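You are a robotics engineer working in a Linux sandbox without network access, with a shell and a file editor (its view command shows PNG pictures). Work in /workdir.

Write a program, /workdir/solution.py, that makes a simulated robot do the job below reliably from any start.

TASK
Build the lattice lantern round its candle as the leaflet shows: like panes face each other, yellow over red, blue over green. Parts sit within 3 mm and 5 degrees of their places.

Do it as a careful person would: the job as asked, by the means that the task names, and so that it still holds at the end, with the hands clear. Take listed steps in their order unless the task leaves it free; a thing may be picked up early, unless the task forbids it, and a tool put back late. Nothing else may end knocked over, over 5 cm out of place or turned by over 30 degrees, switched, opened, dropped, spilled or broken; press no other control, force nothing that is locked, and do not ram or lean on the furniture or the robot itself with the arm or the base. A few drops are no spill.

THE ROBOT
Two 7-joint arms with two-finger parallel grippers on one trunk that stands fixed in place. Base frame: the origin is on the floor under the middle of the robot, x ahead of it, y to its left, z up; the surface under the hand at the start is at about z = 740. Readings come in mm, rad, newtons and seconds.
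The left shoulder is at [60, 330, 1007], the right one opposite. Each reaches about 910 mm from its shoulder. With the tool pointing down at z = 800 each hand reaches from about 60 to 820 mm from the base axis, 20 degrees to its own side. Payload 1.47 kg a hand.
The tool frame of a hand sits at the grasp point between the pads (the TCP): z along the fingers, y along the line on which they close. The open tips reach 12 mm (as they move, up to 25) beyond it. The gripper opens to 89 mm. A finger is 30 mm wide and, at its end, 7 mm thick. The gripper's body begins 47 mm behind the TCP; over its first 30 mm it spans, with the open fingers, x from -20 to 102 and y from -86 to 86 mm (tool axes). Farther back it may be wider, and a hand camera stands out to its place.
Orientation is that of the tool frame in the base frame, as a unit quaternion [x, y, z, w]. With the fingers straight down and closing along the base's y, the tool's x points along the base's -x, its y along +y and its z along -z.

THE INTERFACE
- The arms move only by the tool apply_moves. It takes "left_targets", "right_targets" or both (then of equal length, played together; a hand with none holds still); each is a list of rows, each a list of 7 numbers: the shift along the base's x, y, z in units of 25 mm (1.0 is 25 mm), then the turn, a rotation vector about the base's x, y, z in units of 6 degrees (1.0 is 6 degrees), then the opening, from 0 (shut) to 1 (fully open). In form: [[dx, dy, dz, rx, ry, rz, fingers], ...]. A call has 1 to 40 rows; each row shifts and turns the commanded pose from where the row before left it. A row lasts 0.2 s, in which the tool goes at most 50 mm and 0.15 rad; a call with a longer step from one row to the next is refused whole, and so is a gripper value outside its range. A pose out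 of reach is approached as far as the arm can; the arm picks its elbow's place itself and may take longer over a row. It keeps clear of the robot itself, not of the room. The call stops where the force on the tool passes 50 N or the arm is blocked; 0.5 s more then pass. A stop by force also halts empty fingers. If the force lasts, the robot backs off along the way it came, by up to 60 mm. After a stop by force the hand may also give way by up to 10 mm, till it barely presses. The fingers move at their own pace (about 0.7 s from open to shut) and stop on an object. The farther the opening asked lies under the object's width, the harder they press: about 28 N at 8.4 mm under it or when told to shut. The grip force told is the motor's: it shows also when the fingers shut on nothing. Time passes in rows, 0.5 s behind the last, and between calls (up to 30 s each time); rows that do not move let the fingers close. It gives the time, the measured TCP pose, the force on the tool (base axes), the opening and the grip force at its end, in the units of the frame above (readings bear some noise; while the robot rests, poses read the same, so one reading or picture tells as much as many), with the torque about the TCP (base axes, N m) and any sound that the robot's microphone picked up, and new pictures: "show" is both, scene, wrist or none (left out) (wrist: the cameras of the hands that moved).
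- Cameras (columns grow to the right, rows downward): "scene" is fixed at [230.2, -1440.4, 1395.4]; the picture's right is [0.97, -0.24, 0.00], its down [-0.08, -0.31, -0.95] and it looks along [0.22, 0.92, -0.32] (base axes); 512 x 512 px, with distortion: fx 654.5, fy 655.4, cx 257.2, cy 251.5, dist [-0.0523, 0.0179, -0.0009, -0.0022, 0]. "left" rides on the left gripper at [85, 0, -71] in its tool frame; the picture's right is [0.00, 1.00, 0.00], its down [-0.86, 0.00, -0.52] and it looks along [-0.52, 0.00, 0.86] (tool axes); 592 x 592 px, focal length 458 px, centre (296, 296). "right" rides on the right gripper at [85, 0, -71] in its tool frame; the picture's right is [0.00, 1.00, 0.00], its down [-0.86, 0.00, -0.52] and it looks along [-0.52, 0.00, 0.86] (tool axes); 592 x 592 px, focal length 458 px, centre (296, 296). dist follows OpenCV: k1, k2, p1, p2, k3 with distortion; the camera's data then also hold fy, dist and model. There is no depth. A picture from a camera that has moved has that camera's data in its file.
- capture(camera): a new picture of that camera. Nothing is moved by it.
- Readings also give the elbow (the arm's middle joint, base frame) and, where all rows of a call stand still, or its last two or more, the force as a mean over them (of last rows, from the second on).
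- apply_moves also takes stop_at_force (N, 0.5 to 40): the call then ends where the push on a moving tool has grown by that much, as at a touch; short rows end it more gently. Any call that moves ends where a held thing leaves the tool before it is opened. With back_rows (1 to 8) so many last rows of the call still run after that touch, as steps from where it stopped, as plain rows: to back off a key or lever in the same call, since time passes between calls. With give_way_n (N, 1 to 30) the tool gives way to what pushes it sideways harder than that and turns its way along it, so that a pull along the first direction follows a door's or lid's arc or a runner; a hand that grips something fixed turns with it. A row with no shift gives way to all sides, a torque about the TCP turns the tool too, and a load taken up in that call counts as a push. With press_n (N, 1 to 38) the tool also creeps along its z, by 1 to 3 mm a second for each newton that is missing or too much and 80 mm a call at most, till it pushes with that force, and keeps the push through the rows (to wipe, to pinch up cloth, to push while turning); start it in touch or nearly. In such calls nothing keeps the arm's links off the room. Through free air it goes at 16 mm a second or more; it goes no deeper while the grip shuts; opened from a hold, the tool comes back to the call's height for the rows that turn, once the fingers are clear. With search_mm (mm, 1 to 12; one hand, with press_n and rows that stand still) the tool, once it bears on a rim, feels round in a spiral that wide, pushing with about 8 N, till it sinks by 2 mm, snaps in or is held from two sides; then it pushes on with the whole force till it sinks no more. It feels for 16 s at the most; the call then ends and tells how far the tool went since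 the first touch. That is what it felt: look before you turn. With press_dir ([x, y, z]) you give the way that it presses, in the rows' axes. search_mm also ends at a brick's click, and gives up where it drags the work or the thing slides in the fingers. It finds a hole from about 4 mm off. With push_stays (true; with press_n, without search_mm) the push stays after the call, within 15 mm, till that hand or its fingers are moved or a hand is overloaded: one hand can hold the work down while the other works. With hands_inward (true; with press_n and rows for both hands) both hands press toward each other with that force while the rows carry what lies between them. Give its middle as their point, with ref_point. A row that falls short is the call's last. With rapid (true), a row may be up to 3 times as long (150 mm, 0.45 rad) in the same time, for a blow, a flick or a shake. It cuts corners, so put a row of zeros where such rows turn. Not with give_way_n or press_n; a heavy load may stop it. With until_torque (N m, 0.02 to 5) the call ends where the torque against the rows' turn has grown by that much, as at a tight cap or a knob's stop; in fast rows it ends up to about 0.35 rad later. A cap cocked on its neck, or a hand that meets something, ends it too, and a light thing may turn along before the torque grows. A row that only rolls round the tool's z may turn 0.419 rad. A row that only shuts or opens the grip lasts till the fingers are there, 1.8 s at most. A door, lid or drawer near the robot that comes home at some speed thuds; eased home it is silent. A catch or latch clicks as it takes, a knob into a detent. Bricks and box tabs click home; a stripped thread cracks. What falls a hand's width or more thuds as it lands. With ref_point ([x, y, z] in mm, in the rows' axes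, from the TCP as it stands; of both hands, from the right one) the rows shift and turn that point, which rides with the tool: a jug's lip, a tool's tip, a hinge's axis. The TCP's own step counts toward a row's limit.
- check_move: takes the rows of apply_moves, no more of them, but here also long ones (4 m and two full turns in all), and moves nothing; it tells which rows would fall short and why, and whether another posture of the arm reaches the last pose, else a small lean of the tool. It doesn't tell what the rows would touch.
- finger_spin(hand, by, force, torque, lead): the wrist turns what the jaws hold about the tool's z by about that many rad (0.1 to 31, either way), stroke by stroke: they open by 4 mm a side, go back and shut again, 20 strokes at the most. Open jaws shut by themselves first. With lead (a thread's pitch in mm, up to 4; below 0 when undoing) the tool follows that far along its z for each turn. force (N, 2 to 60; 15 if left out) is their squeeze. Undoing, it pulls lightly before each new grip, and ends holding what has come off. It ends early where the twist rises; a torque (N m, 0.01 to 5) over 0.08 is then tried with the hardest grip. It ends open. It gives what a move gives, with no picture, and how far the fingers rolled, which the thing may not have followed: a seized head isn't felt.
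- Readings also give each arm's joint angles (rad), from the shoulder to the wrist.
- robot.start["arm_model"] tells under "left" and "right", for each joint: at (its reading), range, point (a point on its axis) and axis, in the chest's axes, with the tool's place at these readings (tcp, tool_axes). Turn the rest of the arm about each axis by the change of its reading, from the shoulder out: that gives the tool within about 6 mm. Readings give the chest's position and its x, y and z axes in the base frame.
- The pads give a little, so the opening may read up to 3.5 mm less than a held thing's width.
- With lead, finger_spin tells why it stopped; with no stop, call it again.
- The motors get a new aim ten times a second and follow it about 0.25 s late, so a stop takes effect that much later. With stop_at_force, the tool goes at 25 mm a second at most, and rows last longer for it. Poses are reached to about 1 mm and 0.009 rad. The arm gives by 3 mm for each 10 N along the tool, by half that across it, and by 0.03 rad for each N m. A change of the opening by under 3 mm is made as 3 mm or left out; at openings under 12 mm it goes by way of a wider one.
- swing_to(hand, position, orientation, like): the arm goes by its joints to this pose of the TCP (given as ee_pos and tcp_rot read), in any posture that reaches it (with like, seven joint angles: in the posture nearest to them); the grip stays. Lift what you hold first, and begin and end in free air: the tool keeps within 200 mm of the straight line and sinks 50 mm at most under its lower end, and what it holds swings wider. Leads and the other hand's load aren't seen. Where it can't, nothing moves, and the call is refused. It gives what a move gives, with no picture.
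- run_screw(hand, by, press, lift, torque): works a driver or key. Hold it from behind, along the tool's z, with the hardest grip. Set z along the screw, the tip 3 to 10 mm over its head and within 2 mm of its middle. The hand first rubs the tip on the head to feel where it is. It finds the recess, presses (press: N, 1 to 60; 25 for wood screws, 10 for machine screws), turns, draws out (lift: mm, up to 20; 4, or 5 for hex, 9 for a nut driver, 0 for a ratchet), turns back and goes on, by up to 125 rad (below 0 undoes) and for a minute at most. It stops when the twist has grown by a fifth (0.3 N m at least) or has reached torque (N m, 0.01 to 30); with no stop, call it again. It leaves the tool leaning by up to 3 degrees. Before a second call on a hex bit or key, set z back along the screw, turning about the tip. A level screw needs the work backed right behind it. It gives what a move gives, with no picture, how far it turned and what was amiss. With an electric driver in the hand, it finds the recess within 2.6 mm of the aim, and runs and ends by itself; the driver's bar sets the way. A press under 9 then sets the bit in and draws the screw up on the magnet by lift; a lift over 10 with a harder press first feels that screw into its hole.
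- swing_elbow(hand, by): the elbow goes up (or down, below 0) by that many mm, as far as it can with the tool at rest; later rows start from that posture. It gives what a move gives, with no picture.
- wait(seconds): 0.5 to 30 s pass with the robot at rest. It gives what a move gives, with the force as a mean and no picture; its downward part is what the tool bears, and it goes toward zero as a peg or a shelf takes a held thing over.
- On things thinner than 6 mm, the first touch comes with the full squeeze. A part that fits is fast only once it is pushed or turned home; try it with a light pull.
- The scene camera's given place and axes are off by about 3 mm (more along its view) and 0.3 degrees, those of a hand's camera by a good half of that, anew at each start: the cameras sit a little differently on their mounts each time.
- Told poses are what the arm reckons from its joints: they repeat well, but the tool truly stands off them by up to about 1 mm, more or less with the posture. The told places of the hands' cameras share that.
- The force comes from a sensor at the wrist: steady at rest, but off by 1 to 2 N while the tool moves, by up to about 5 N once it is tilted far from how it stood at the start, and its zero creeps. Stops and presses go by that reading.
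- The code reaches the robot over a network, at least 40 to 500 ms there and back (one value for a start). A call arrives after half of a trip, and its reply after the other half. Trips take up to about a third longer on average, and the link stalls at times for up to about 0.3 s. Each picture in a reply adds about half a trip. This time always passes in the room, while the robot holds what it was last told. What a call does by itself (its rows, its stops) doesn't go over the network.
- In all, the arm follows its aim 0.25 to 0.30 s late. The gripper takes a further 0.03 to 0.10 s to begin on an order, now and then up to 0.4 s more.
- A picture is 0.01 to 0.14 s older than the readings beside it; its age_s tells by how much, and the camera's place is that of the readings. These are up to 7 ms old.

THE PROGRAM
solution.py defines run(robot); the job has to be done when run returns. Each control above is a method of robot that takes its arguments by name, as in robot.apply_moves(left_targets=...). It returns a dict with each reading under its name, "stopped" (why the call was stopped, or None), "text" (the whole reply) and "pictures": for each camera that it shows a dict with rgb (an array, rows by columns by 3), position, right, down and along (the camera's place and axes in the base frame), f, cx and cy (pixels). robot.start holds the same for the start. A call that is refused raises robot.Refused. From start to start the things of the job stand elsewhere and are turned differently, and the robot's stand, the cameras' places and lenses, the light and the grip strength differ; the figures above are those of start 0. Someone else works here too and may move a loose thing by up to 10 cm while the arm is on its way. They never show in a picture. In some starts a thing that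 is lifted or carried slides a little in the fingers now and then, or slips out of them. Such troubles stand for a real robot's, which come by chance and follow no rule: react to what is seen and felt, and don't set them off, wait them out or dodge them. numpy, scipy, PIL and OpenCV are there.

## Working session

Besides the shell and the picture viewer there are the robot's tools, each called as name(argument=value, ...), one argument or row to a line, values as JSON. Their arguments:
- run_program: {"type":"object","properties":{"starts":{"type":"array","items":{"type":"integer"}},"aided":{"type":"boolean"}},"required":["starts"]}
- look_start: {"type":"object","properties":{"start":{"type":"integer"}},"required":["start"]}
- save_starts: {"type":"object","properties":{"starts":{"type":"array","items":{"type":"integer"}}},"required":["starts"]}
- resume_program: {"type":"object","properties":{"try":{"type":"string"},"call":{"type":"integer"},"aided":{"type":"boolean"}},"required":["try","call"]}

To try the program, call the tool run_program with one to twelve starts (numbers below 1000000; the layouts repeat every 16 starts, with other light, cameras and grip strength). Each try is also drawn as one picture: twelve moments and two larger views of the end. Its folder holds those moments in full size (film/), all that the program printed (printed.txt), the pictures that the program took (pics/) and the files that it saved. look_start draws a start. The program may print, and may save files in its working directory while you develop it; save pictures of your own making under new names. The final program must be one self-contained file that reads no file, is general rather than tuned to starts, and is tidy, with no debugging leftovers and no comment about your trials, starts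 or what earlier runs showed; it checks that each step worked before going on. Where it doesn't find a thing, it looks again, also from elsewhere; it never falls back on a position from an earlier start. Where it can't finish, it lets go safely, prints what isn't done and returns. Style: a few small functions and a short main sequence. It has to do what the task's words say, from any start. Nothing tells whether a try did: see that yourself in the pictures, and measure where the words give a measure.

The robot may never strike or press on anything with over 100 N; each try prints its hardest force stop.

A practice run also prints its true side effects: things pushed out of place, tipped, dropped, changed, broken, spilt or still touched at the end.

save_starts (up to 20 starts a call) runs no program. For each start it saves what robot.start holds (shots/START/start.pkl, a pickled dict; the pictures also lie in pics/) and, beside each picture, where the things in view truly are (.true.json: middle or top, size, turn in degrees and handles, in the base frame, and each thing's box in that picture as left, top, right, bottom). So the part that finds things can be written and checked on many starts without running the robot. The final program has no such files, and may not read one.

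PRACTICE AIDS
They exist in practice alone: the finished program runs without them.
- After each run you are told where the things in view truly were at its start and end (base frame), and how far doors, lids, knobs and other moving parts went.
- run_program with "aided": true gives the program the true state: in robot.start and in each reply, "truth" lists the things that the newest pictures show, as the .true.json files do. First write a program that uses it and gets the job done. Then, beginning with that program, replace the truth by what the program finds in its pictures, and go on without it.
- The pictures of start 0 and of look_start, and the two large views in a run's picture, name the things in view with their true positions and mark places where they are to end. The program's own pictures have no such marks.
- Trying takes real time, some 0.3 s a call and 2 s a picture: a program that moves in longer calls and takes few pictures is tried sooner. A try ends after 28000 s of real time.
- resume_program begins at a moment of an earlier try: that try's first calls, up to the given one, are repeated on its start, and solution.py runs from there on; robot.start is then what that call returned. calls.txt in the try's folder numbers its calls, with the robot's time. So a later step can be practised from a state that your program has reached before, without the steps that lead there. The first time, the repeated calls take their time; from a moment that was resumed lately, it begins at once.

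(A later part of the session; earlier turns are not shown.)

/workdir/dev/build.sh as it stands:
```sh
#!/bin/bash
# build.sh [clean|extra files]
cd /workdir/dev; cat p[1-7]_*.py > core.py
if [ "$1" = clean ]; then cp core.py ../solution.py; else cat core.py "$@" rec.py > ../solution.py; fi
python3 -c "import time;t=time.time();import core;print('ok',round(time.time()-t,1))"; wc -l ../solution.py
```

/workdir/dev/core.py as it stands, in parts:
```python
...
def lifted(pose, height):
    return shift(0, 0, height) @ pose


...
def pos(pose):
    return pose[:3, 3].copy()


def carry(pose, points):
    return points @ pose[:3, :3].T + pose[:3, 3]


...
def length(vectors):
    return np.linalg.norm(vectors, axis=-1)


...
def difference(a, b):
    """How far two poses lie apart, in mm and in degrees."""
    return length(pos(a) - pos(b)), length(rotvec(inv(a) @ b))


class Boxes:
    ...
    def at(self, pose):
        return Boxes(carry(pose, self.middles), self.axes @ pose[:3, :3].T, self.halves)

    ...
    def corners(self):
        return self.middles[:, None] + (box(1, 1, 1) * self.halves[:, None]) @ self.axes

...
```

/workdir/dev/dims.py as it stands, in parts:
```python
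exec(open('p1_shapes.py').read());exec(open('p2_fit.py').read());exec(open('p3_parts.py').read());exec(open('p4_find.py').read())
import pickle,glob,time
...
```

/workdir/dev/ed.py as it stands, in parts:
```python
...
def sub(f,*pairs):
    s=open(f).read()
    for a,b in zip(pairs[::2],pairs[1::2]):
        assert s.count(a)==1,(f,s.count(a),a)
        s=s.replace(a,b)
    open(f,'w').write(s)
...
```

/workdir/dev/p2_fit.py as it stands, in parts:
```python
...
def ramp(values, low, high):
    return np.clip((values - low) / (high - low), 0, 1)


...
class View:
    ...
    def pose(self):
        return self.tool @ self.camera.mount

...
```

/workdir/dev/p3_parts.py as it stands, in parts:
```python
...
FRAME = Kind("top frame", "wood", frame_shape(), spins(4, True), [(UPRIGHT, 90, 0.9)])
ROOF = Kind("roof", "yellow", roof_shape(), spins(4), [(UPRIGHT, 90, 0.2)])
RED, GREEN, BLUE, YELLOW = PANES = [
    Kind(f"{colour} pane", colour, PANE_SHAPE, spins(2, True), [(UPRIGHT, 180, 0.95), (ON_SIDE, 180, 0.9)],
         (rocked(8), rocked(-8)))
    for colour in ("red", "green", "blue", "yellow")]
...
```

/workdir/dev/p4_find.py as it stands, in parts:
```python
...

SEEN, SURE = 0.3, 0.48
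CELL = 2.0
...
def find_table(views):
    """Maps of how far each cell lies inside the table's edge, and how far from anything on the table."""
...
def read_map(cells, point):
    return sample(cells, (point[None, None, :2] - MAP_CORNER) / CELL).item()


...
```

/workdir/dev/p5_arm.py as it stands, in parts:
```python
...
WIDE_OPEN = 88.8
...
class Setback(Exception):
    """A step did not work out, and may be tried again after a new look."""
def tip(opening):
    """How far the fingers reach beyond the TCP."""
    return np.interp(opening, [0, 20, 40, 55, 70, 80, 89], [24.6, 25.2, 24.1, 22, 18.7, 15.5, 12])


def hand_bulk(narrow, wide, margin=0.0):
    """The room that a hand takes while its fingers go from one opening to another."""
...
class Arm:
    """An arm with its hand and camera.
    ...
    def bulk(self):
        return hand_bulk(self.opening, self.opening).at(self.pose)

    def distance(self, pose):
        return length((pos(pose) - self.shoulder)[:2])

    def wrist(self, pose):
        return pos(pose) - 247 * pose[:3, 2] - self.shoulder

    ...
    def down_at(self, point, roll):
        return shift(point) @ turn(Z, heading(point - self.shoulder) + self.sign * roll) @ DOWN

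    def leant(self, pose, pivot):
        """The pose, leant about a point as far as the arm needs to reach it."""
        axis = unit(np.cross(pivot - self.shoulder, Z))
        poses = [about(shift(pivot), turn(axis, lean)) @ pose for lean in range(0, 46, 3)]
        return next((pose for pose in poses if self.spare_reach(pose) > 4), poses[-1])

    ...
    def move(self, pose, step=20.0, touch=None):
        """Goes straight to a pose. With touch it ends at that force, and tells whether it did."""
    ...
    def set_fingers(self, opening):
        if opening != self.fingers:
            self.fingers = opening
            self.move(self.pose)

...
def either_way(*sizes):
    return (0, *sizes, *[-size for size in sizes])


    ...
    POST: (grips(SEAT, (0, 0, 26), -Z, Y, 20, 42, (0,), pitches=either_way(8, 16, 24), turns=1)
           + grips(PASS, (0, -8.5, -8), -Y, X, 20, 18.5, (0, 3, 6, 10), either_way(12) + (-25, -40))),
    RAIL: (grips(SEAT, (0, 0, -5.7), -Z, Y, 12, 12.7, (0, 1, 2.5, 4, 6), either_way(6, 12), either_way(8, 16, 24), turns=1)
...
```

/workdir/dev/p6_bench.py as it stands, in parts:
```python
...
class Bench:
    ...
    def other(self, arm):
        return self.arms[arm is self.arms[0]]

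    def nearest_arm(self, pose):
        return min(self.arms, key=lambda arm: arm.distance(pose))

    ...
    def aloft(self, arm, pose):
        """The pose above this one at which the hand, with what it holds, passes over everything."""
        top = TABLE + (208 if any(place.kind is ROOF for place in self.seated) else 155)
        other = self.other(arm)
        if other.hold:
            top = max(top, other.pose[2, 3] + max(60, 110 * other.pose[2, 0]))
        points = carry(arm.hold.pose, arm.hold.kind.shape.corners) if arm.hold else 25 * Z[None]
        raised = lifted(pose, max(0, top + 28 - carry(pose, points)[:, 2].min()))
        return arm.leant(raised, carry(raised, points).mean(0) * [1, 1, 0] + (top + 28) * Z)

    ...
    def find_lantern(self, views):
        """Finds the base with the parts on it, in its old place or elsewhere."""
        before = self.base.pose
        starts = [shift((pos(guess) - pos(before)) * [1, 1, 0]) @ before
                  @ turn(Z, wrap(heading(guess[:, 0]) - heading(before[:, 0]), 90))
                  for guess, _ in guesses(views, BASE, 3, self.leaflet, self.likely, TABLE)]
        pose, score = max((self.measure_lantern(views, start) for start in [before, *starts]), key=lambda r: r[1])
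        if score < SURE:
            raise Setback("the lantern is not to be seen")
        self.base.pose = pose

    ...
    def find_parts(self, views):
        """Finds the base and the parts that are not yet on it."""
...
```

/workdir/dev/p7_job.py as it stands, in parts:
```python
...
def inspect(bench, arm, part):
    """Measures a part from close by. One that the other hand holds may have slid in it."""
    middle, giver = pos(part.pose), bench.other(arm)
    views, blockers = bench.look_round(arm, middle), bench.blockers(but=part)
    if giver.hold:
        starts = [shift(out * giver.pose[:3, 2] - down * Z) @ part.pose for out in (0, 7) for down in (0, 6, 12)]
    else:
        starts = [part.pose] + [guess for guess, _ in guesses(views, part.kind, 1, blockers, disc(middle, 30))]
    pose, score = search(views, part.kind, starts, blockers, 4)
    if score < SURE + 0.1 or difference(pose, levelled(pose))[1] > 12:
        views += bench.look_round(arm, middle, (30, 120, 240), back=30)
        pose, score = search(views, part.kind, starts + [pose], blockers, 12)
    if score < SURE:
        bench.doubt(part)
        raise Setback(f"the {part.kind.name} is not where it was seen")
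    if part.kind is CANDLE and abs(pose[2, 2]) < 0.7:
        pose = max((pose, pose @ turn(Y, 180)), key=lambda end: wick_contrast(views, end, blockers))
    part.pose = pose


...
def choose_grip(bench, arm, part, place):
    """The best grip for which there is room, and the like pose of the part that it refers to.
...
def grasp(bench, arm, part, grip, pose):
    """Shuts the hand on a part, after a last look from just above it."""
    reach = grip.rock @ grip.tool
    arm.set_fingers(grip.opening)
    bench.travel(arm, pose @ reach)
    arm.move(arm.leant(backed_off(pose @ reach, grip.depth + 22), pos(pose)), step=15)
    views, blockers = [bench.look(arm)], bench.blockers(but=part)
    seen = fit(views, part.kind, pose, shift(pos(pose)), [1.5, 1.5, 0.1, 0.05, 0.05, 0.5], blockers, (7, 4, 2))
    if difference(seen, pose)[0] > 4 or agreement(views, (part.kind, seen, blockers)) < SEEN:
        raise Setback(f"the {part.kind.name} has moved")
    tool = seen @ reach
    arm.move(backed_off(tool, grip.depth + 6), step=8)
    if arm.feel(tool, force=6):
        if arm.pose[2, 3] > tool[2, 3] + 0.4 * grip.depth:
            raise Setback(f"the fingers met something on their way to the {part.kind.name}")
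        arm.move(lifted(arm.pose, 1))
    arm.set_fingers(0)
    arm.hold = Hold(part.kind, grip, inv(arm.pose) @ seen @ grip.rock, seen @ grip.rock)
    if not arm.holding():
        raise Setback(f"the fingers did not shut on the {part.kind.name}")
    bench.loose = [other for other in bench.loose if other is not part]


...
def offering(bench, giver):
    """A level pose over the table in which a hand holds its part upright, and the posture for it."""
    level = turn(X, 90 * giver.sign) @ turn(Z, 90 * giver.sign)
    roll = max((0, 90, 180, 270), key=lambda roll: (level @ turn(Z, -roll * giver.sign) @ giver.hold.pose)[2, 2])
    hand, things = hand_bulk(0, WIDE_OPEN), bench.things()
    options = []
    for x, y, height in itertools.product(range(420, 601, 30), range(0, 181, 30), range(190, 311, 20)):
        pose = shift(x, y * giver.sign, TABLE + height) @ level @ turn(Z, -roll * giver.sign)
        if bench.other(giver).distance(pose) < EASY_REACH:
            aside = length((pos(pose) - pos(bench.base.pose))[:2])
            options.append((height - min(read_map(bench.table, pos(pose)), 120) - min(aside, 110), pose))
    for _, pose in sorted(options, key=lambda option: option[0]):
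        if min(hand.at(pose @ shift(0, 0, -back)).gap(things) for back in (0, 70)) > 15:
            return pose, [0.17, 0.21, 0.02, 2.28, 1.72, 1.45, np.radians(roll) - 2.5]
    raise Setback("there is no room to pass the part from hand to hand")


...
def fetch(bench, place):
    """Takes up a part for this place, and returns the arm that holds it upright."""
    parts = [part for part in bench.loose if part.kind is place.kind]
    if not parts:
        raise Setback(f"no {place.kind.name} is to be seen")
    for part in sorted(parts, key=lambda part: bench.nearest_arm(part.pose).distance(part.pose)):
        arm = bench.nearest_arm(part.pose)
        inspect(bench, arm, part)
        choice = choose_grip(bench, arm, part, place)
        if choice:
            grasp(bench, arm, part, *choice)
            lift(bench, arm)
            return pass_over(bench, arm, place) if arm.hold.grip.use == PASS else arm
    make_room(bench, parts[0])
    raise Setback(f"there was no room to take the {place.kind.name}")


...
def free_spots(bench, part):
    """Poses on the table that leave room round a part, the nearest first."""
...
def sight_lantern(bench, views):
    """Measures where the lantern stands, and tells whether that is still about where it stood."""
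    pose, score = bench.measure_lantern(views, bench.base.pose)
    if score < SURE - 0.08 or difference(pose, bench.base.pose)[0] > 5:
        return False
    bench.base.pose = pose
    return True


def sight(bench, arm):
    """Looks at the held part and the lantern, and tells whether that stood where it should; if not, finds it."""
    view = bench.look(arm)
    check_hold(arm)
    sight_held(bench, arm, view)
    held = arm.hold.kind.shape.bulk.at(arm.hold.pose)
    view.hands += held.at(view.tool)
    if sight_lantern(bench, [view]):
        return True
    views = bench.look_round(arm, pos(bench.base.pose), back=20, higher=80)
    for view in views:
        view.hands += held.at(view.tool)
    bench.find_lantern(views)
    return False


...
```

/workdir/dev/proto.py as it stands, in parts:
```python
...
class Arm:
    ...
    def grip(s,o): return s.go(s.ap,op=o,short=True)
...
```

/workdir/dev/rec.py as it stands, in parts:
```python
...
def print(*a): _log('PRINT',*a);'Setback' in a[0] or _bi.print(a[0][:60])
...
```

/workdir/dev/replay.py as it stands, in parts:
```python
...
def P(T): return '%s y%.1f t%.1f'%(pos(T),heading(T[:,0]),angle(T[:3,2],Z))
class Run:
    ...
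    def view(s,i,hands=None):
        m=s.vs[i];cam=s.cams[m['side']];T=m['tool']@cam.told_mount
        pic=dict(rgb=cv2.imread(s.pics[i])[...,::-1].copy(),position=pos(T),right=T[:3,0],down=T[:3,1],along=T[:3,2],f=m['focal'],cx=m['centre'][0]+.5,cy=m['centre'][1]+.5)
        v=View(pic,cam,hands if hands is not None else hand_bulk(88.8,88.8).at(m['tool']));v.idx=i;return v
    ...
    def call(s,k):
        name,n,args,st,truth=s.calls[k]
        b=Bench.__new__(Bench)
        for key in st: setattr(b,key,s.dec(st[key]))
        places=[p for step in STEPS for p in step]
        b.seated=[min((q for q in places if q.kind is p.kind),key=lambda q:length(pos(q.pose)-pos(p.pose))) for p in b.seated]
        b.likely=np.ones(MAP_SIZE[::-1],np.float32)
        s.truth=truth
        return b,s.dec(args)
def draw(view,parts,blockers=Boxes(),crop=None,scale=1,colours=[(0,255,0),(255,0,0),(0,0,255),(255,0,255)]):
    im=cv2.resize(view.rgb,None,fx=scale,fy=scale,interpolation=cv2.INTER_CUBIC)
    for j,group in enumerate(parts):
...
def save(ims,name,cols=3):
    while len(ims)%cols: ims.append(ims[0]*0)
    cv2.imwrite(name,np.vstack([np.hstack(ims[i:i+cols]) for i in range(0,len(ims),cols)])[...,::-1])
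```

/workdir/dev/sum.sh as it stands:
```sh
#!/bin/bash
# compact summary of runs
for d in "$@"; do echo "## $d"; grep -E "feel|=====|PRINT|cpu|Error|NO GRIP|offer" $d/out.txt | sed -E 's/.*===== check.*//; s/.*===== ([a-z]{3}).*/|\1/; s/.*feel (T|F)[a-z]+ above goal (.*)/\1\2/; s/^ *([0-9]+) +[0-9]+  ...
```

```bash
cd /workdir/dev; python3 - <<'EOF'
from ed import *
sub('p4_find.py','SEEN, SURE = 0.3, 0.48','SEEN, LIKELY, SURE = 0.3, 0.36, 0.48')
sub('p5_arm.py','either_way(12) + (-25, -40)','(0, 12, 25, 40)','''        return hand_bulk(self.opening, self.opening).at(self.pose)
''','''        return hand_bulk(self.opening, self.opening).at(self.pose)

    @property
    def load(self):
        """The room that the held part takes, in the tool's frame."""
        return self.hold.kind.shape.bulk.at(self.hold.pose)
''')
sub('p6_bench.py','''        if score < SURE:
            raise Setback("the lantern''','''        if score < LIKELY:
            raise Setback("the lantern''','''            top = max(top, other.pose[2, 3] + max(60, 110 * other.pose[2, 0]))
''','''            top = max(top, other.pose[2, 3] + max(60, 110 * other.pose[2, 0]),
                      other.load.at(other.pose).corners()[..., 2].max())
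''')
sub('p7_job.py','SURE - 0.08','LIKELY','''    held = arm.hold.kind.shape.bulk.at(arm.hold.pose)
    view.hands += held.at(view.tool)
''','''    view.hands += arm.load.at(view.tool)
''','view.hands += held.at','view.hands += arm.load.at','hand, things = hand_bulk(0, WIDE_OPEN),','hand, things = hand_bulk(0, WIDE_OPEN) + giver.load,')
sub('replay.py','''        s.truth=truth
''','''        s.truth=truth
        rb=types.SimpleNamespace(start=pickle.load(open('/workdir/shots/0/start.pkl','rb')));b.arms=[Arm(rb,'left'),Arm(rb,'right')]
        for a in b.arms: a.pose=a.down_at(a.shoulder+[300,70*a.sign,70],250)
''')
EOF
cat > inject.py <<'EOF'

# ---- dev: injected drops
_lift=lift;_done=set();_rng=[]
def lift(bench,arm):
    if not _rng: _rng.append(np.random.default_rng(int(abs(arm.bias[0])*1e6)))
    n=len(bench.seated)
    if n not in _done:
        _done.add(n)
        if _rng[0].random()<(.5 if arm.hold.kind in(ROOF,FRAME) else .25):
            arm.move(lifted(arm.pose,25),step=6);h=_rng[0].uniform(30,150);arm.move(arm.leant(lifted(arm.pose,h),pos(arm.pose)));arm.set_fingers(arm.hold.grip.opening)
            raise Setback('INJECTED %d'%h)
    _lift(bench,arm)
EOF
bash build.sh inject.py; cat > t.py <<'EOF'
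from bench_held import *
import time
for s,k in(('4',87),('6',92)):
    r=Run('012_start'+s);_,(v0,)=r.call(1);b,a=r.call(k);b.table,b.bare=find_table(v0)
    p=min((p for p in b.loose if p.kind is a[1]),key=lambda p:difference(p.pose,a[4])[0]);p.pose=a[4];arm=b.nearest_arm(p.pose)
    t=time.time();c=choose_grip(b,arm,p,None);print(time.time()-t)
    g,T=c;print(g.use,g.cost,g.width,g.depth,P(T@g.tool),'tips',carry(T@g.tool,tip(g.width)*Z),P(T))
    size=length(p.kind.shape.corners).max();t=time.time()
    print(P(next(s for s in free_spots(b,p) if arm.distance(s)<700 and read_map(b.bare,pos(s))>size)),time.time()-t)
r=Run('012_start4')
for k,c in enumerate(r.calls):
    if c[0]=='parts' and k>60:
        b,(v,)=r.call(k);b.likely=ramp(find_table(v)[0],-50,40);b.find_parts(v);print(len(b.loose),[P(p.pose) for p in b.loose if p.kind is GREEN])
EOF
python3 t.py
```

```text
ok 0.7
1591 ../solution.py
0.06330084800720215
to set it down elsewhere 42.0 69.0 16 [595.  -55.2 786.2] y-0.1 t169.9 tips [591.6 -55.1 767.5] [615.1 -55.2 764.1] y89.9 t120.1
[ 730. -180.  742.] y89.9 t90.0 0.16664695739746094
0.48099184036254883
to set it down elsewhere 43.0 69.0 10 [490.7 360.2 763.7] y81.4 t180.0 tips [490.7 360.2 744.8] [488.8 347.4 747.8] y171.4 t0.0
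[510. 410. 747.] y171.4 t0.0 0.07029247283935547
11 ['[614.9 -54.7 763.8] y90.0 t120.5']
10 ['[612.8 -53.6 763.2] y89.5 t115.5']
11 ['[614.3 -58.2 760.3] y92.8 t116.4']
11 ['[610.5 -53.5 757.5] y89.4 t99.7']
11 ['[614.5 -54.9 764.1] y90.1 t122.4']
10 ['[615.2 -54.9 763.9] y89.8 t121.3']
11 ['[614.9 -54.8 764.1] y89.9 t120.6']
```

```bash
cd /workdir; rm -rf runs/00[1-8]_*/pics
```

```text
(no output)
```

run_program(
  starts=[1,8,5,10,11,12,14,15],
  aided=true,
)

```text
start 1: the program ran to its end; ended at 869 s after 559 calls; force stops 0; side effects: none; picture: runs/013_start1/film.png
truly, at the start (base frame, mm): lantern base middle [613.0, 154.0, 758.0], turned -47.0 degrees; grooved post middle [609.0, 503.0, 818.0], turned -89.0 degrees; grooved post middle [610.0, 447.0, 818.0], turned -89.0 degrees; grooved post middle [611.0, 391.0, 818.0], turned -89.0 degrees; grooved post middle [612.0, 335.0, 818.0], turned -89.0 degrees; red pane middle [568.0, -213.0, 774.0], turned -86.0 degrees; yellow pane middle [561.0, -103.0, 774.0], turned -86.0 degrees; cross rail middle [354.0, 525.0, 757.0], turned 124.0 degrees; green pane middle [641.0, -98.0, 774.0], turned -86.0 degrees; blue pane middle [608.0, -210.0, 774.0], turned -86.0 degrees; cross rail middle [667.0, 355.0, 746.0], turned -89.0 degrees; red pane middle [601.0, -100.0, 774.0], turned -86.0 degrees; yellow pane middle [648.0, -207.0, 774.0], turned -86.0 degrees; cross rail middle [439.0, 384.0, 757.0], turned 19.0 degrees; green pane middle [528.0, -215.0, 774.0], turned -86.0 degrees; blue pane middle [521.0, -106.0, 774.0], turned -86.0 degrees
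truly, at the end (base frame, mm): lantern base middle [539.0, 79.0, 758.0], turned -47.0 degrees; grooved post middle [537.0, 23.0, 823.0], turned -137.0 degrees; grooved post middle [483.0, 81.0, 823.0], turned -137.0 degrees; grooved post middle [541.0, 136.0, 823.0], turned -136.0 degrees; grooved post middle [596.0, 77.0, 823.0], turned -138.0 degrees; red pane middle [569.0, 106.0, 792.0], turned 133.0 degrees; yellow pane middle [570.0, -102.0, 774.0], turned -86.0 degrees; cross rail middle [354.0, 525.0, 757.0], turned 124.0 degrees; green pane middle [650.0, -96.0, 774.0], turned -86.0 degrees; blue pane middle [618.0, -209.0, 774.0], turned -86.0 degrees; cross rail middle [667.0, 355.0, 746.0], turned -89.0 degrees; red pane middle [674.0, -4.0, 748.0], turned -67.0 degrees; yellow pane middle [658.0, -206.0, 774.0], turned -86.0 degrees; cross rail middle [439.0, 384.0, 757.0], turned 19.0 degrees; green pane middle [538.0, -215.0, 774.0], turned -86.0 degrees; blue pane middle [530.0, -105.0, 774.0], turned -86.0 degrees
    ^^^^^^^^^^^^^^^^^^^^^^^^^^^^^^^
RuntimeError: dev abort

start 8: the program ran to its end; ended at 1796 s after 1024 calls; force stops 0; side effects: none; picture: runs/013_start8/film.png
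truly, at the start (base frame, mm): lantern base middle [585.0, 66.0, 758.0], turned -105.0 degrees; grooved post middle [757.0, 422.0, 818.0], turned -87.0 degrees; grooved post middle [760.0, 366.0, 818.0], turned -87.0 degrees; grooved post middle [762.0, 310.0, 818.0], turned -87.0 degrees; grooved post middle [765.0, 254.0, 818.0], turned -87.0 degrees; red pane middle [695.0, -277.0, 774.0], turned -102.0 degrees; yellow pane middle [719.0, -169.0, 774.0], turned -102.0 degrees; cross rail middle [678.0, 303.0, 757.0], turned 1.0 degrees; green pane middle [797.0, -187.0, 774.0], turned -102.0 degrees; blue pane middle [734.0, -285.0, 774.0], turned -102.0 degrees; cross rail middle [601.0, 245.0, 757.0], turned -63.0 degrees; red pane middle [758.0, -178.0, 774.0], turned -102.0 degrees; yellow pane middle [773.0, -294.0, 774.0], turned -102.0 degrees; cross rail middle [508.0, 346.0, 757.0], turned -173.0 degrees; green pane middle [656.0, -268.0, 774.0], turned -102.0 degrees; blue pane middle [680.0, -161.0, 774.0], turned -102.0 degrees
truly, at the end (base frame, mm): lantern base middle [569.0, 40.0, 758.0], turned -105.0 degrees; grooved post middle [597.0, -9.0, 823.0], turned -106.0 degrees; grooved post middle [541.0, 89.0, 823.0], turned -105.0 degrees; grooved post middle [520.0, 12.0, 824.0], turned -106.0 degrees; red pane middle [531.0, 51.0, 792.0], turned -105.0 degrees; yellow pane middle [531.0, 51.0, 854.0], turned -105.0 degrees; cross rail middle [559.0, 1.0, 823.0], turned -15.0 degrees; cross rail middle [531.0, 51.0, 823.0], turned 75.0 degrees; green pane middle [559.0, 1.0, 792.0], turned 165.0 degrees; blue pane middle [559.0, 2.0, 854.0], turned 165.0 degrees; top frame middle [570.0, 40.0, 886.0], turned 165.0 degrees; brass roof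 middle [571.0, 39.0, 915.0], turned 165.0 degrees; teal cloth middle [579.0, -575.0, 758.0], its own corners [[561.0, -569.0, 741.0], [516.0, -505.0, 755.0], [568.0, -473.0, 749.0], [656.0, -656.0, 741.0]], 30% lying open; post board middle [649.0, 333.0, 751.0], turned -87.0 degrees
The lantern is built.

start 5: the program ran to its end; ended at 2539 s after 1428 calls; force stops 1, the hardest at 50 N; side effects: none; picture: runs/013_start5/film.png
truly, at the start (base frame, mm): lantern base middle [513.0, -13.0, 758.0], turned 156.0 degrees; grooved post middle [622.0, 349.0, 818.0], turned -90.0 degrees; grooved post middle [622.0, 293.0, 818.0], turned -90.0 degrees; grooved post middle [622.0, 237.0, 818.0], turned -90.0 degrees; grooved post middle [622.0, 181.0, 818.0], turned -90.0 degrees; red pane middle [573.0, -330.0, 774.0], turned -92.0 degrees; yellow pane middle [577.0, -220.0, 774.0], turned -92.0 degrees; cross rail middle [385.0, 121.0, 746.0], turned -10.0 degrees; green pane middle [657.0, -223.0, 774.0], turned -92.0 degrees; blue pane middle [613.0, -332.0, 774.0], turned -92.0 degrees; cross rail middle [522.0, 151.0, 757.0], turned 169.0 degrees; red pane middle [617.0, -222.0, 774.0], turned -92.0 degrees; yellow pane middle [653.0, -333.0, 774.0], turned -92.0 degrees; cross rail middle [351.0, 260.0, 747.0], turned 103.0 degrees; green pane middle [533.0, -329.0, 774.0], turned -92.0 degrees; blue pane middle [537.0, -219.0, 774.0], turned -92.0 degrees
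truly, at the end (base frame, mm): lantern base middle [513.0, -13.0, 758.0], turned 156.0 degrees; grooved post middle [493.0, 40.0, 823.0], turned -114.0 degrees; grooved post middle [461.0, -33.0, 823.0], turned -113.0 degrees; grooved post middle [534.0, -66.0, 824.0], turned -114.0 degrees; grooved post middle [566.0, 8.0, 823.0], turned -114.0 degrees; red pane middle [477.0, 4.0, 792.0], turned -114.0 degrees; yellow pane middle [588.0, -221.0, 774.0], turned -92.0 degrees; cross rail middle [477.0, 4.0, 823.0], turned -114.0 degrees; green pane middle [530.0, 24.0, 792.0], turned 156.0 degrees; blue pane middle [498.0, -49.0, 854.0], turned 156.0 degrees; cross rail middle [551.0, -29.0, 823.0], turned 66.0 degrees; red pane middle [550.0, -28.0, 792.0], turned -114.0 degrees; yellow pane middle [664.0, -333.0, 774.0], turned -92.0 degrees; cross rail middle [530.0, 24.0, 823.0], turned -24.0 degrees; green pane middle [498.0, -50.0, 792.0], turned 156.0 degrees; blue pane middle [571.0, -216.0, 770.0], turned -92.0 degrees
    ^^^^^^^^^^^^^^^^^^^^^^^^^^^^^^^
RuntimeError: dev abort

start 10: the program ran to its end; ended at 1994 s after 1272 calls; force stops 0; side effects: none; picture: runs/013_start10/film.png
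truly, at the start (base frame, mm): lantern base middle [684.0, -9.0, 758.0], turned 70.0 degrees; grooved post middle [722.0, 349.0, 818.0], turned -90.0 degrees; grooved post middle [722.0, 293.0, 818.0], turned -90.0 degrees; grooved post middle [722.0, 237.0, 818.0], turned -90.0 degrees; grooved post middle [722.0, 181.0, 818.0], turned -90.0 degrees; red pane middle [680.0, -332.0, 774.0], turned -75.0 degrees; yellow pane middle [652.0, -226.0, 774.0], turned -75.0 degrees; cross rail middle [523.0, 287.0, 757.0], turned -105.0 degrees; green pane middle [729.0, -205.0, 774.0], turned -75.0 degrees; blue pane middle [719.0, -322.0, 774.0], turned -75.0 degrees; cross rail middle [542.0, 149.0, 757.0], turned 88.0 degrees; red pane middle [690.0, -216.0, 774.0], turned -75.0 degrees; yellow pane middle [757.0, -312.0, 774.0], turned -75.0 degrees; cross rail middle [451.0, 402.0, 746.0], turned 76.0 degrees; green pane middle [641.0, -342.0, 774.0], turned -75.0 degrees; blue pane middle [613.0, -236.0, 774.0], turned -75.0 degrees
truly, at the end (base frame, mm): lantern base middle [603.0, 4.0, 758.0], turned 70.0 degrees; grooved post middle [552.0, -21.0, 823.0], turned -109.0 degrees; grooved post middle [579.0, 55.0, 823.0], turned -109.0 degrees; grooved post middle [627.0, -47.0, 823.0], turned -110.0 degrees; grooved post middle [655.0, 28.0, 824.0], turned -110.0 degrees; red pane middle [566.0, 18.0, 792.0], turned -110.0 degrees; cross rail middle [590.0, -34.0, 823.0], turned 160.0 degrees; green pane middle [617.0, 41.0, 792.0], turned -20.0 degrees; blue pane middle [618.0, 41.0, 854.0], turned -20.0 degrees; cross rail middle [617.0, 41.0, 823.0], turned -19.0 degrees; red pane middle [641.0, -9.0, 792.0], turned 71.0 degrees; yellow pane middle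 [793.0, -300.0, 774.0], turned -75.0 degrees; cross rail middle [566.0, 17.0, 823.0], turned 70.0 degrees; green pane middle [590.0, -34.0, 792.0], turned -20.0 degrees; blue pane middle [590.0, -34.0, 854.0], turned -20.0 degrees; cross rail middle [641.0, -9.0, 823.0], turned 71.0 degrees
    ^^^^^^^^^^^^^^^^^^^^^^^^^^^^^^^
RuntimeError: dev abort

start 11: the program ran to its end; ended at 2223 s after 1496 calls; force stops 0; side effects: none; picture: runs/013_start11/film.png
truly, at the start (base frame, mm): lantern base middle [611.0, 30.0, 758.0], turned -29.0 degrees; grooved post middle [722.0, 418.0, 818.0], turned -87.0 degrees; grooved post middle [725.0, 362.0, 818.0], turned -87.0 degrees; grooved post middle [728.0, 306.0, 818.0], turned -87.0 degrees; grooved post middle [731.0, 250.0, 818.0], turned -87.0 degrees; red pane middle [654.0, -298.0, 774.0], turned -97.0 degrees; yellow pane middle [668.0, -189.0, 774.0], turned -97.0 degrees; cross rail middle [500.0, 185.0, 746.0], turned -1.0 degrees; green pane middle [747.0, -199.0, 774.0], turned -97.0 degrees; blue pane middle [694.0, -303.0, 774.0], turned -97.0 degrees; cross rail middle [594.0, 219.0, 757.0], turned -91.0 degrees; red pane middle [707.0, -194.0, 774.0], turned -97.0 degrees; yellow pane middle [734.0, -308.0, 774.0], turned -97.0 degrees; cross rail middle [460.0, 314.0, 747.0], turned -80.0 degrees; green pane middle [615.0, -293.0, 774.0], turned -97.0 degrees; blue pane middle [628.0, -184.0, 774.0], turned -97.0 degrees
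truly, at the end (base frame, mm): lantern base middle [590.0, 11.0, 758.0], turned -29.0 degrees; grooved post middle [645.0, 26.0, 823.0], turned 61.0 degrees; grooved post middle [575.0, 66.0, 823.0], turned -119.0 degrees; grooved post middle [536.0, -4.0, 823.0], turned -119.0 degrees; grooved post middle [605.0, -43.0, 823.0], turned -119.0 degrees; red pane middle [555.0, 31.0, 792.0], turned -119.0 degrees; yellow pane middle [556.0, 31.0, 854.0], turned -119.0 degrees; cross rail middle [556.0, 31.0, 823.0], turned -119.0 degrees; green pane middle [611.0, 46.0, 792.0], turned 151.0 degrees; blue pane middle [610.0, 46.0, 854.0], turned 150.0 degrees; cross rail middle [611.0, 46.0, 823.0], turned -29.0 degrees; green pane middle [571.0, -24.0, 792.0], turned 151.0 degrees; cross rail middle [571.0, -24.0, 823.0], turned 151.0 degrees; top frame middle [591.0, 11.0, 886.0], turned 151.0 degrees; brass roof middle [591.0, 12.0, 915.0], turned 151.0 degrees; teal cloth middle [529.0, -575.0, 758.0], its own corners [[511.0, -569.0, 741.0], [466.0, -505.0, 755.0], [518.0, -473.0, 749.0], [606.0, -656.0, 741.0]], 30% lying open
The lantern is built.

start 12: the program ran to its end; ended at 1670 s after 982 calls; force stops 0; side effects: none; picture: runs/013_start12/film.png
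truly, at the start (base frame, mm): lantern base middle [494.0, 103.0, 758.0], turned -10.0 degrees; grooved post middle [622.0, 499.0, 818.0], turned -90.0 degrees; grooved post middle [622.0, 443.0, 818.0], turned -90.0 degrees; grooved post middle [622.0, 387.0, 818.0], turned -90.0 degrees; grooved post middle [622.0, 331.0, 818.0], turned -90.0 degrees; red pane middle [559.0, -227.0, 774.0], turned -93.0 degrees; yellow pane middle [565.0, -117.0, 774.0], turned -93.0 degrees; cross rail middle [436.0, 370.0, 757.0], turned -50.0 degrees; green pane middle [645.0, -122.0, 774.0], turned -93.0 degrees; blue pane middle [599.0, -229.0, 774.0], turned -93.0 degrees; cross rail middle [590.0, 279.0, 746.0], turned 166.0 degrees; red pane middle [605.0, -119.0, 774.0], turned -93.0 degrees; yellow pane middle [639.0, -231.0, 774.0], turned -93.0 degrees; cross rail middle [410.0, 441.0, 757.0], turned 135.0 degrees; green pane middle [519.0, -225.0, 774.0], turned -93.0 degrees; blue pane middle [525.0, -115.0, 774.0], turned -93.0 degrees
truly, at the end (base frame, mm): lantern base middle [494.0, 103.0, 758.0], turned -10.0 degrees; grooved post middle [541.0, 136.0, 823.0], turned -100.0 degrees; grooved post middle [526.0, 57.0, 823.0], turned -101.0 degrees; grooved post middle [448.0, 71.0, 823.0], turned -100.0 degrees; grooved post middle [462.0, 150.0, 823.0], turned -100.0 degrees; yellow pane middle [568.0, -117.0, 774.0], turned -93.0 degrees; cross rail middle [455.0, 111.0, 823.0], turned -100.0 degrees; green pane middle [502.0, 142.0, 792.0], turned 170.0 degrees; blue pane middle [603.0, -229.0, 774.0], turned -93.0 degrees; cross rail middle [596.0, 280.0, 746.0], turned 166.0 degrees; yellow pane middle [643.0, -231.0, 774.0], turned -93.0 degrees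; green pane middle [488.0, 64.0, 792.0], turned 169.0 degrees; blue pane middle [528.0, -115.0, 774.0], turned -93.0 degrees; cross rail middle [488.0, 64.0, 823.0], turned -10.0 degrees; stub candle middle [494.0, 103.0, 790.0], turned 75.0 degrees; top frame middle [405.0, -203.0, 757.0], turned -115.0 degrees
    ^^^^^^^^^^^^^^^^^^^^^^^^^^^^^^^
RuntimeError: dev abort

start 14: the program ran to its end; ended at 1449 s after 788 calls; force stops 0; side effects: none; picture: runs/013_start14/film.png
truly, at the start (base frame, mm): lantern base middle [483.0, 26.0, 758.0], turned -58.0 degrees; grooved post middle [622.0, 399.0, 818.0], turned -90.0 degrees; grooved post middle [622.0, 343.0, 818.0], turned -90.0 degrees; grooved post middle [622.0, 287.0, 818.0], turned -90.0 degrees; grooved post middle [622.0, 231.0, 818.0], turned -90.0 degrees; red pane middle [560.0, -315.0, 774.0], turned -94.0 degrees; yellow pane middle [567.0, -205.0, 774.0], turned -94.0 degrees; cross rail middle [531.0, 469.0, 747.0], turned 179.0 degrees; green pane middle [647.0, -211.0, 774.0], turned -94.0 degrees; blue pane middle [600.0, -318.0, 774.0], turned -94.0 degrees; cross rail middle [370.0, 263.0, 757.0], turned 86.0 degrees; red pane middle [607.0, -208.0, 774.0], turned -94.0 degrees; yellow pane middle [640.0, -320.0, 774.0], turned -94.0 degrees; cross rail middle [423.0, 330.0, 757.0], turned -118.0 degrees; green pane middle [520.0, -312.0, 774.0], turned -94.0 degrees; blue pane middle [528.0, -203.0, 774.0], turned -94.0 degrees
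truly, at the end (base frame, mm): lantern base middle [483.0, 26.0, 758.0], turned -58.0 degrees; grooved post middle [471.0, -30.0, 823.0], turned -148.0 degrees; grooved post middle [428.0, 38.0, 823.0], turned -147.0 degrees; grooved post middle [496.0, 81.0, 823.0], turned -58.0 degrees; grooved post middle [539.0, 13.0, 823.0], turned -148.0 degrees; red pane middle [462.0, 59.0, 792.0], turned -148.0 degrees; yellow pane middle [568.0, -205.0, 774.0], turned -94.0 degrees; cross rail middle [531.0, 469.0, 747.0], turned 179.0 degrees; green pane middle [627.0, -254.0, 772.0], turned -93.0 degrees; blue pane middle [599.0, -318.0, 774.0], turned -94.0 degrees; cross rail middle [370.0, 263.0, 757.0], turned 86.0 degrees; red pane middle [505.0, -8.0, 792.0], turned -148.0 degrees; yellow pane middle [641.0, -336.0, 774.0], turned -95.0 degrees; cross rail middle [423.0, 330.0, 757.0], turned -118.0 degrees; green pane middle [450.0, 3.0, 792.0], turned -57.0 degrees; blue pane middle [528.0, -203.0, 774.0], turned -94.0 degrees
    ^^^^^^^^^^^^^^^^^^^^^^^^^^^^^^^
RuntimeError: dev abort

start 15: the program ran to its end; ended at 1426 s after 696 calls; force stops 0; side effects: none; picture: runs/013_start15/film.png
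truly, at the start (base frame, mm): lantern base middle [583.0, 12.0, 758.0], turned 26.0 degrees; grooved post middle [677.0, 398.0, 818.0], turned -93.0 degrees; grooved post middle [674.0, 342.0, 818.0], turned -93.0 degrees; grooved post middle [672.0, 286.0, 818.0], turned -93.0 degrees; grooved post middle [669.0, 230.0, 818.0], turned -93.0 degrees; red pane middle [596.0, -320.0, 774.0], turned -92.0 degrees; yellow pane middle [599.0, -210.0, 774.0], turned -92.0 degrees; cross rail middle [482.0, 335.0, 757.0], turned -118.0 degrees; green pane middle [679.0, -213.0, 774.0], turned -92.0 degrees; blue pane middle [636.0, -321.0, 774.0], turned -92.0 degrees; cross rail middle [490.0, 240.0, 757.0], turned 67.0 degrees; red pane middle [639.0, -211.0, 774.0], turned -92.0 degrees; yellow pane middle [676.0, -323.0, 774.0], turned -92.0 degrees; cross rail middle [576.0, 301.0, 757.0], turned 3.0 degrees; green pane middle [556.0, -318.0, 774.0], turned -92.0 degrees; blue pane middle [559.0, -209.0, 774.0], turned -92.0 degrees
truly, at the end (base frame, mm): lantern base middle [583.0, 12.0, 758.0], turned 26.0 degrees; grooved post middle [637.0, -5.0, 823.0], turned -154.0 degrees; grooved post middle [530.0, 31.0, 823.0], turned -154.0 degrees; grooved post middle [602.0, 66.0, 823.0], turned -154.0 degrees; grooved post middle [565.0, -41.0, 823.0], turned -154.0 degrees; red pane middle [566.0, 48.0, 792.0], turned -154.0 degrees; yellow pane middle [632.0, -125.0, 764.0], turned -93.0 degrees; cross rail middle [482.0, 335.0, 757.0], turned -118.0 degrees; green pane middle [722.0, -86.0, 742.0], turned -99.0 degrees; blue pane middle [706.0, -73.0, 750.0], turned -97.0 degrees; cross rail middle [490.0, 240.0, 757.0], turned 67.0 degrees; red pane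 middle [601.0, -23.0, 792.0], turned -154.0 degrees; yellow pane middle [712.0, -106.0, 746.0], turned -73.0 degrees; cross rail middle [576.0, 301.0, 757.0], turned 3.0 degrees; green pane middle [548.0, -4.0, 792.0], turned 116.0 degrees; blue pane middle [593.0, -129.0, 764.0], turned -91.0 degrees
    ^^^^^^^^^^^^^^^^^^^^^^^^^^^^^^^
RuntimeError: dev abort
```

```bash
cd /workdir; sed -i 's/| tr /| sed -E "s#^T-?[012]\\.[0-9]\\$##; s#there was no room to take the#noroom#; s#is not where it was seen#notthere#; s#the fingers did not shut on the#noshut#; s#fingers did not shut on the#noshut#; s#fingers met something on their way to the#met#; s#INJECTED#INJ#; s#arm stopped short .stopped in row##" | tr /' dev/sum.sh; W=620 bash dev/sum.sh runs/013_* | grep .
```

```text
## runs/013_start1
F0.0 T9.0 |can |pos |pos |pos |pos |red |red <333 INJ 142.> |red NG <390 noroom red pane.> |red NG <446 noroom red pane.> |red NG <502 noroom red pane.> |red NG <558 noroom red pane.> if _S['fails']>=5: raise RuntimeError('dev abort') RuntimeError: dev abort n559 t869 cpu127 
## runs/013_start10
F0.0 T7.5 |can |pos <162 left 4 (left hand): the he> |pos |pos |pos |pos |red <364 INJ 83.> |red <432 right 7 (right hand): the > |red HO |red |gre |gre |rai HO |rai |rai <749 INJ 30.> |rai |rai |blu |blu <919 INJ 81.> |blu |yel <1008 yellow pane notthere.> |yel NG <1082 yellow pane notthere.> |yel <1138 yellow pane notthere.> |yel NG <1213 there is no free spot on the table.> |yel <1271 yellow pane notthere.> if _S['fails']>=5: raise RuntimeError('dev abort') RuntimeError: dev abort n1272 t1994 cpu221 
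## runs/013_start11
F0.0 T8.3 |can |pos |pos |pos <225 INJ 99.> |pos |pos <326 INJ 71.> |pos HO <387 left arm cannot get there (it found no way there; nothing mo> |pos HO <452 left arm cannot get there (it found no way there; nothing mo> T8.0 |pos HO |red |red |gre |gre |rai NG <745 INJ 59.> |rai NG |rai NG |rai NG |rai NG T8.1 <943 noroom rail.> |rai |blu |blu <1079 INJ 128.> |blu |yel |yel <1200 INJ 73.> |yel |top <1303 INJ 72.> |top |roo <1408 INJ 87.> |roo <1493 The lantern is built.> n1494 t2223 cpu217 
## runs/013_start12
|can |pos |pos |pos <191 INJ 99.> |pos |pos <292 INJ 71.> |pos |red |red |gre |gre |rai <534 INJ 59.> |rai |rai HO |rai HO |rai <742 noshut rail.> |rai <802 noshut rail.> |rai <861 noshut rail.> |rai <920 noshut rail.> |rai <979 noshut rail.> if _S['fails']>=5: raise RuntimeError('dev abort') RuntimeError: dev abort n982 t1670 cpu149 
## runs/013_start14
|can |pos <127 INJ 118.> |pos |pos |pos |pos |red <337 INJ 85.> |red |red |gre <459 INJ 129.> |gre T7.5 |gre <562 INJ 142.> |gre NG <619 noroom green pane.> |gre NG <675 noroom green pane.> |gre NG <731 noroom green pane.> |gre NG <787 noroom green pane.> if _S['fails']>=5: raise RuntimeError('dev abort') RuntimeError: dev abort n788 t1449 cpu208 
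## runs/013_start15
|can <83 INJ 138.> |can |pos |pos |pos |pos |red T4.7 T4.5 T4.5 |red |gre <427 INJ 125.> |gre HO |gre NG <542 noroom green pane.> |gre <581 no green pane is to be seen.> |gre <619 no green pane is to be seen.> |gre <657 no green pane is to be seen.> |gre <695 no green pane is to be seen.> if _S['fails']>=5: raise RuntimeError('dev abort') RuntimeError: dev abort n696 t1426 cpu215 
## runs/013_start5
|can |pos <127 INJ 118.> |pos |pos <219 INJ 133.> |pos |pos |pos |red |red |gre |gre |rai NG HO |rai NG |rai NG <651 INJ 136.> |rai NG |rai NG <760 noshut rail.> |rai NG <828 left 1 (left hand): the fo> |rai NG <895 noshut rail.> |rai NG T7.9 <971 noroom rail.> |rai |blu <1076 INJ 122.> |blu NG |blu NG <1201 there is no free spot on the table.> |blu NG <1259 noroom blue pane.> |blu NG <1315 noroom blue pane.> |blu NG <1371 noroom blue pane.> |blu NG <1427 noroom blue pane.> if _S['fails']>=5: raise RuntimeError('dev abort') RuntimeError: dev abort n1428 t2539 cpu276 
## runs/013_start8
F0.0 T7.6 |can T5.5 |pos |pos T10.2 T11.0 |pos |pos <296 INJ 99.> |pos |red |red |gre |gre |rai |rai |rai <620 INJ 93.> |rai |rai |blu |blu |yel |yel |top |roo <939 INJ 129.> |roo <1023 The lantern is built.> n1024 t1796 cpu129 
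```

```bash
cd /workdir/dev; cat > lg.sh <<'EOF'
#!/bin/bash
# lg.sh run from to
awk -v a=$2 -v b=$3 '$1>=a && $1<=b' /workdir/runs/$1/out.txt | grep -v -E "${X:-parts #|lantern #}" | sed -E 's/\[0\.[0-9]+(, 0\.[0-9]+)*\]//; s/^ *([0-9]+) +[0-9]+/\1/; s/ +/ /g' | cut -c1-${W:-170}
EOF
cat > moved.py <<'EOF'
from replay import *
r=Run(sys.argv[1]);prev=None
for k,c in enumerate(r.calls):
    T=[t for t in c[4] if sys.argv[2] in t['name'] and t['centre'][2]<780]
    if prev:
        D=[]
        for t in T:
            c0=[np.array(t['centre'])-p['centre'] for p in prev if p['name']==t['name']]
            if c0: D.append(min(c0,key=length))
        if D and length(np.median(D,0))>1.4: print('n%d %s %s'%(c[1],c[0],np.median(D,0)),end='; ')
    prev=T or prev
print()
EOF
for s in 1 10 5 15 8 11; do python3 moved.py 013_start$s pane; done; bash lg.sh 013_start15 427 545; bash lg.sh 013_start12 728 742; bash lg.sh 013_start11 383 387
```

```text
n304 held [9. 1. 0.]; 
n404 parts [3.5 1.  0. ]; n553 held [5.5 1.  0. ]; n584 held [5. 2. 0.]; n615 held [ 3. -2.  0.]; n890 held [8.5 6.  0. ]; n959 parts [6.5 3.  0. ]; n981 held [5. 2. 0.]; 
n390 held [3. 0. 0.]; n421 held [ 8.5 -1.   0. ]; 
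n330 held [7. 0. 0.]; n389 held [4. 0. 0.]; n466 parts [ 28.   94.5 -21.5]; 
n443 held [ 4. -1.  0.]; 
n1240 parts [ 2. 22.  0.]; 
427 ! apply r [ 565.4 -317.4 955.9] F [-0.2 -0.2 -0.4] op 16.8 ['heard: thud']
427 PRINT Setback: INJECTED 125.
466 ===== green pane [-40. 0. 24.]
475 measure #69 green pane [ 521.5 -250.4 754.8] y111.8 t93.1 d0.2 s0.66 ERR [-0.5 0.6 -0.2] -0 tilt89
480 last look #70 [ 520.8 -250.6 754.8] y111.7 t93.1 s0.63 ERR [-1.2 0.4 -0.2] -0 tilt89
483 grasped right op 68.8 cost -26 depth 4.7 use pass lean 4 roll 169
485 offer [510. -90. 930.] -2.5
499 measure #71 green pane [509.5 -70. 944.1] y179.9 t7.0 d4.3 s0.63 ERR [-1.5 3. 2.1] -0 tilt178
504 last look #72 [510.7 -70.3 944.1] y179.8 t7.0 s0.48 ERR [-0.3 2.7 2.1] -0 tilt178
507 grasped left op 4.8 cost 0 depth 19.0 use seat lean 7 roll 223
514 held #73 [-0.1 0. 0.4] [-0. -0.1 -0. ] s0.65 ERR [-0.6 0.6 1.5] -0 tilt179
518 held #75 [ 0.4 -0. -1.6] [ 0. 0.5 -0. ] s0.73 ERR [-0.2 0.3 2.5] -0 tilt179
520 ! apply l [548.2 -4.5 823.6] F [-1.6 -1.1 0.9] op 4.0 []
520 feel True above goal 2.9
522 ===== green pane [40. -0. 24.]
533 measure #77 green pane [738.2 -93.8 748.5] y91.7 t31.0 d2.0 s0.41 ERR [16.2 -7.8 6.5] 11 tilt90
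542 measure #78 green pane [756.9 -87.4 749. ] y107.5 t96.8 d20.0 s0.63 
542 NO GRIP
542 PRINT Setback: there was no room to take the green pane.
734 measure #100 rail [593.1 279.5 746.2] y166.3 t90.0 d1.2 s0.67 ERR [3.1 0.5 0.2] 0 tilt90
739 last look #101 [592.7 278.9 746.2] y-13.9 t90.0 s0.64 ERR [ 2.7 -0.1 0.2] 0 tilt90
742 PRINT Setback: the fingers did not shut on the rail.
383 grasped left op 19.9 cost 8 depth 18.5 use pass lean 8 roll 147
385 offer [540. 90. 950.] 0.6415926535897931
387 REFUSED swing_to {'position': [539.57, 91.42, 1069.45], 'orientation': [0.5, 0.5, -0.5, 0.5], 'like': [0.17, 0.21, 0.02, 2.28, 1.72, 1.45, 0.64]} it found no way ther
387 PRINT Setback: the left arm cannot get there (it found no way there; nothing moved).
```

```bash
cd /workdir/dev; bash lg.sh 013_start1 286 304; bash lg.sh 013_start15 400 426; bash lg.sh 013_start10 535 584 | grep -v -E "feel|  !|===";  cat > t.py <<'EOF'
from replay import *
ims=[]
def at(d,n):
    r=Run(d);i=min(range(len(r.vs)),key=lambda i:abs(r.vs[i]['n']-n));ims.append(cv2.resize(r.view(i).rgb,(500,500),interpolation=cv2.INTER_AREA))
at('013_start1',296);at('013_start15',421);at('013_start15',457)
save(ims,'/tmp/o.png',3)
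EOF
python3 t.py
```

```text
291 measure #42 red pane [ 572.5 -212.1 775.8] y94.0 t9.1 d3.7 s0.64 ERR [4.5 0.9 1.8] -0 tilt0
296 last look #43 [ 572.5 -212.2 775.8] y-86.2 t9.1 s0.54 ERR [4.5 0.8 1.8] -0 tilt0
299 grasped right op 3.9 cost 0 depth 19.0 use seat lean 9 roll 100
304 held #44 [ 0.1 -0.1 -0. ] [-0. -0.3 0.1] s0.59 ERR [0.3 1. 1.1] -0 tilt0
407 measure #65 green pane [ 571.4 -318.2 776.5] y88.6 t13.8 d16.7 s0.61 ERR [5.4 0.8 2.5] -0 tilt0
416 measure #66 green pane [ 571.5 -318.8 775.8] y88.5 t13.8 d16.7 s0.57 ERR [5.5 0.2 1.8] -1 tilt0
421 last look #67 [ 571.5 -317.9 775.8] y88.4 t13.8 s0.56 ERR [5.5 1.1 1.8] -1 tilt0
424 grasped right op 5.2 cost 0 depth 19.0 use seat lean 14 roll 94
540 measure #60 red pane [ 695.5 -215.5 775.3] y105.0 t9.1 d1.7 s0.62 ERR [ 1.5 -1.5 1.3] 0 tilt0
545 last look #61 [ 695.3 -215.1 775.3] y105.0 t9.1 s0.52 ERR [ 1.3 -1.1 1.3] 0 tilt0
548 grasped right op 4.2 cost 0 depth 19.0 use seat lean 9 roll 265
553 held #62 [ 0.2 0.1 -0.7] [ 0. 0. -0.1] s0.63 ERR [-1.1 -2.1 0.5] -0 tilt0
557 held #64 [ 0.2 0.1 -0.2] [ 0. 0.1 -0.2] s0.63 ERR [-1.8 -2. 1.1] -0 tilt0
559 ! apply r [641.4 -9.9 822.1] F [ 0.7 -0.6 1.1] op 4.2 []
571 measure #66 green pane [ 651.9 -341.2 775.7] y104.8 t7.1 d5.0 s0.62 ERR [ 0.9 -1.2 1.7] -0 tilt0
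576 last look #67 [ 651.9 -341.5 775.7] y104.8 t7.1 s0.49 ERR [ 0.9 -1.5 1.7] -0 tilt0
579 grasped right op 4.2 cost 0 depth 19.0 use seat lean 7 roll 253
584 held #68 [0.1 0.1 0.1] [ 0. 0.1 -0.1] s0.70 ERR [-2. -2.6 1.8] 1 tilt0
```

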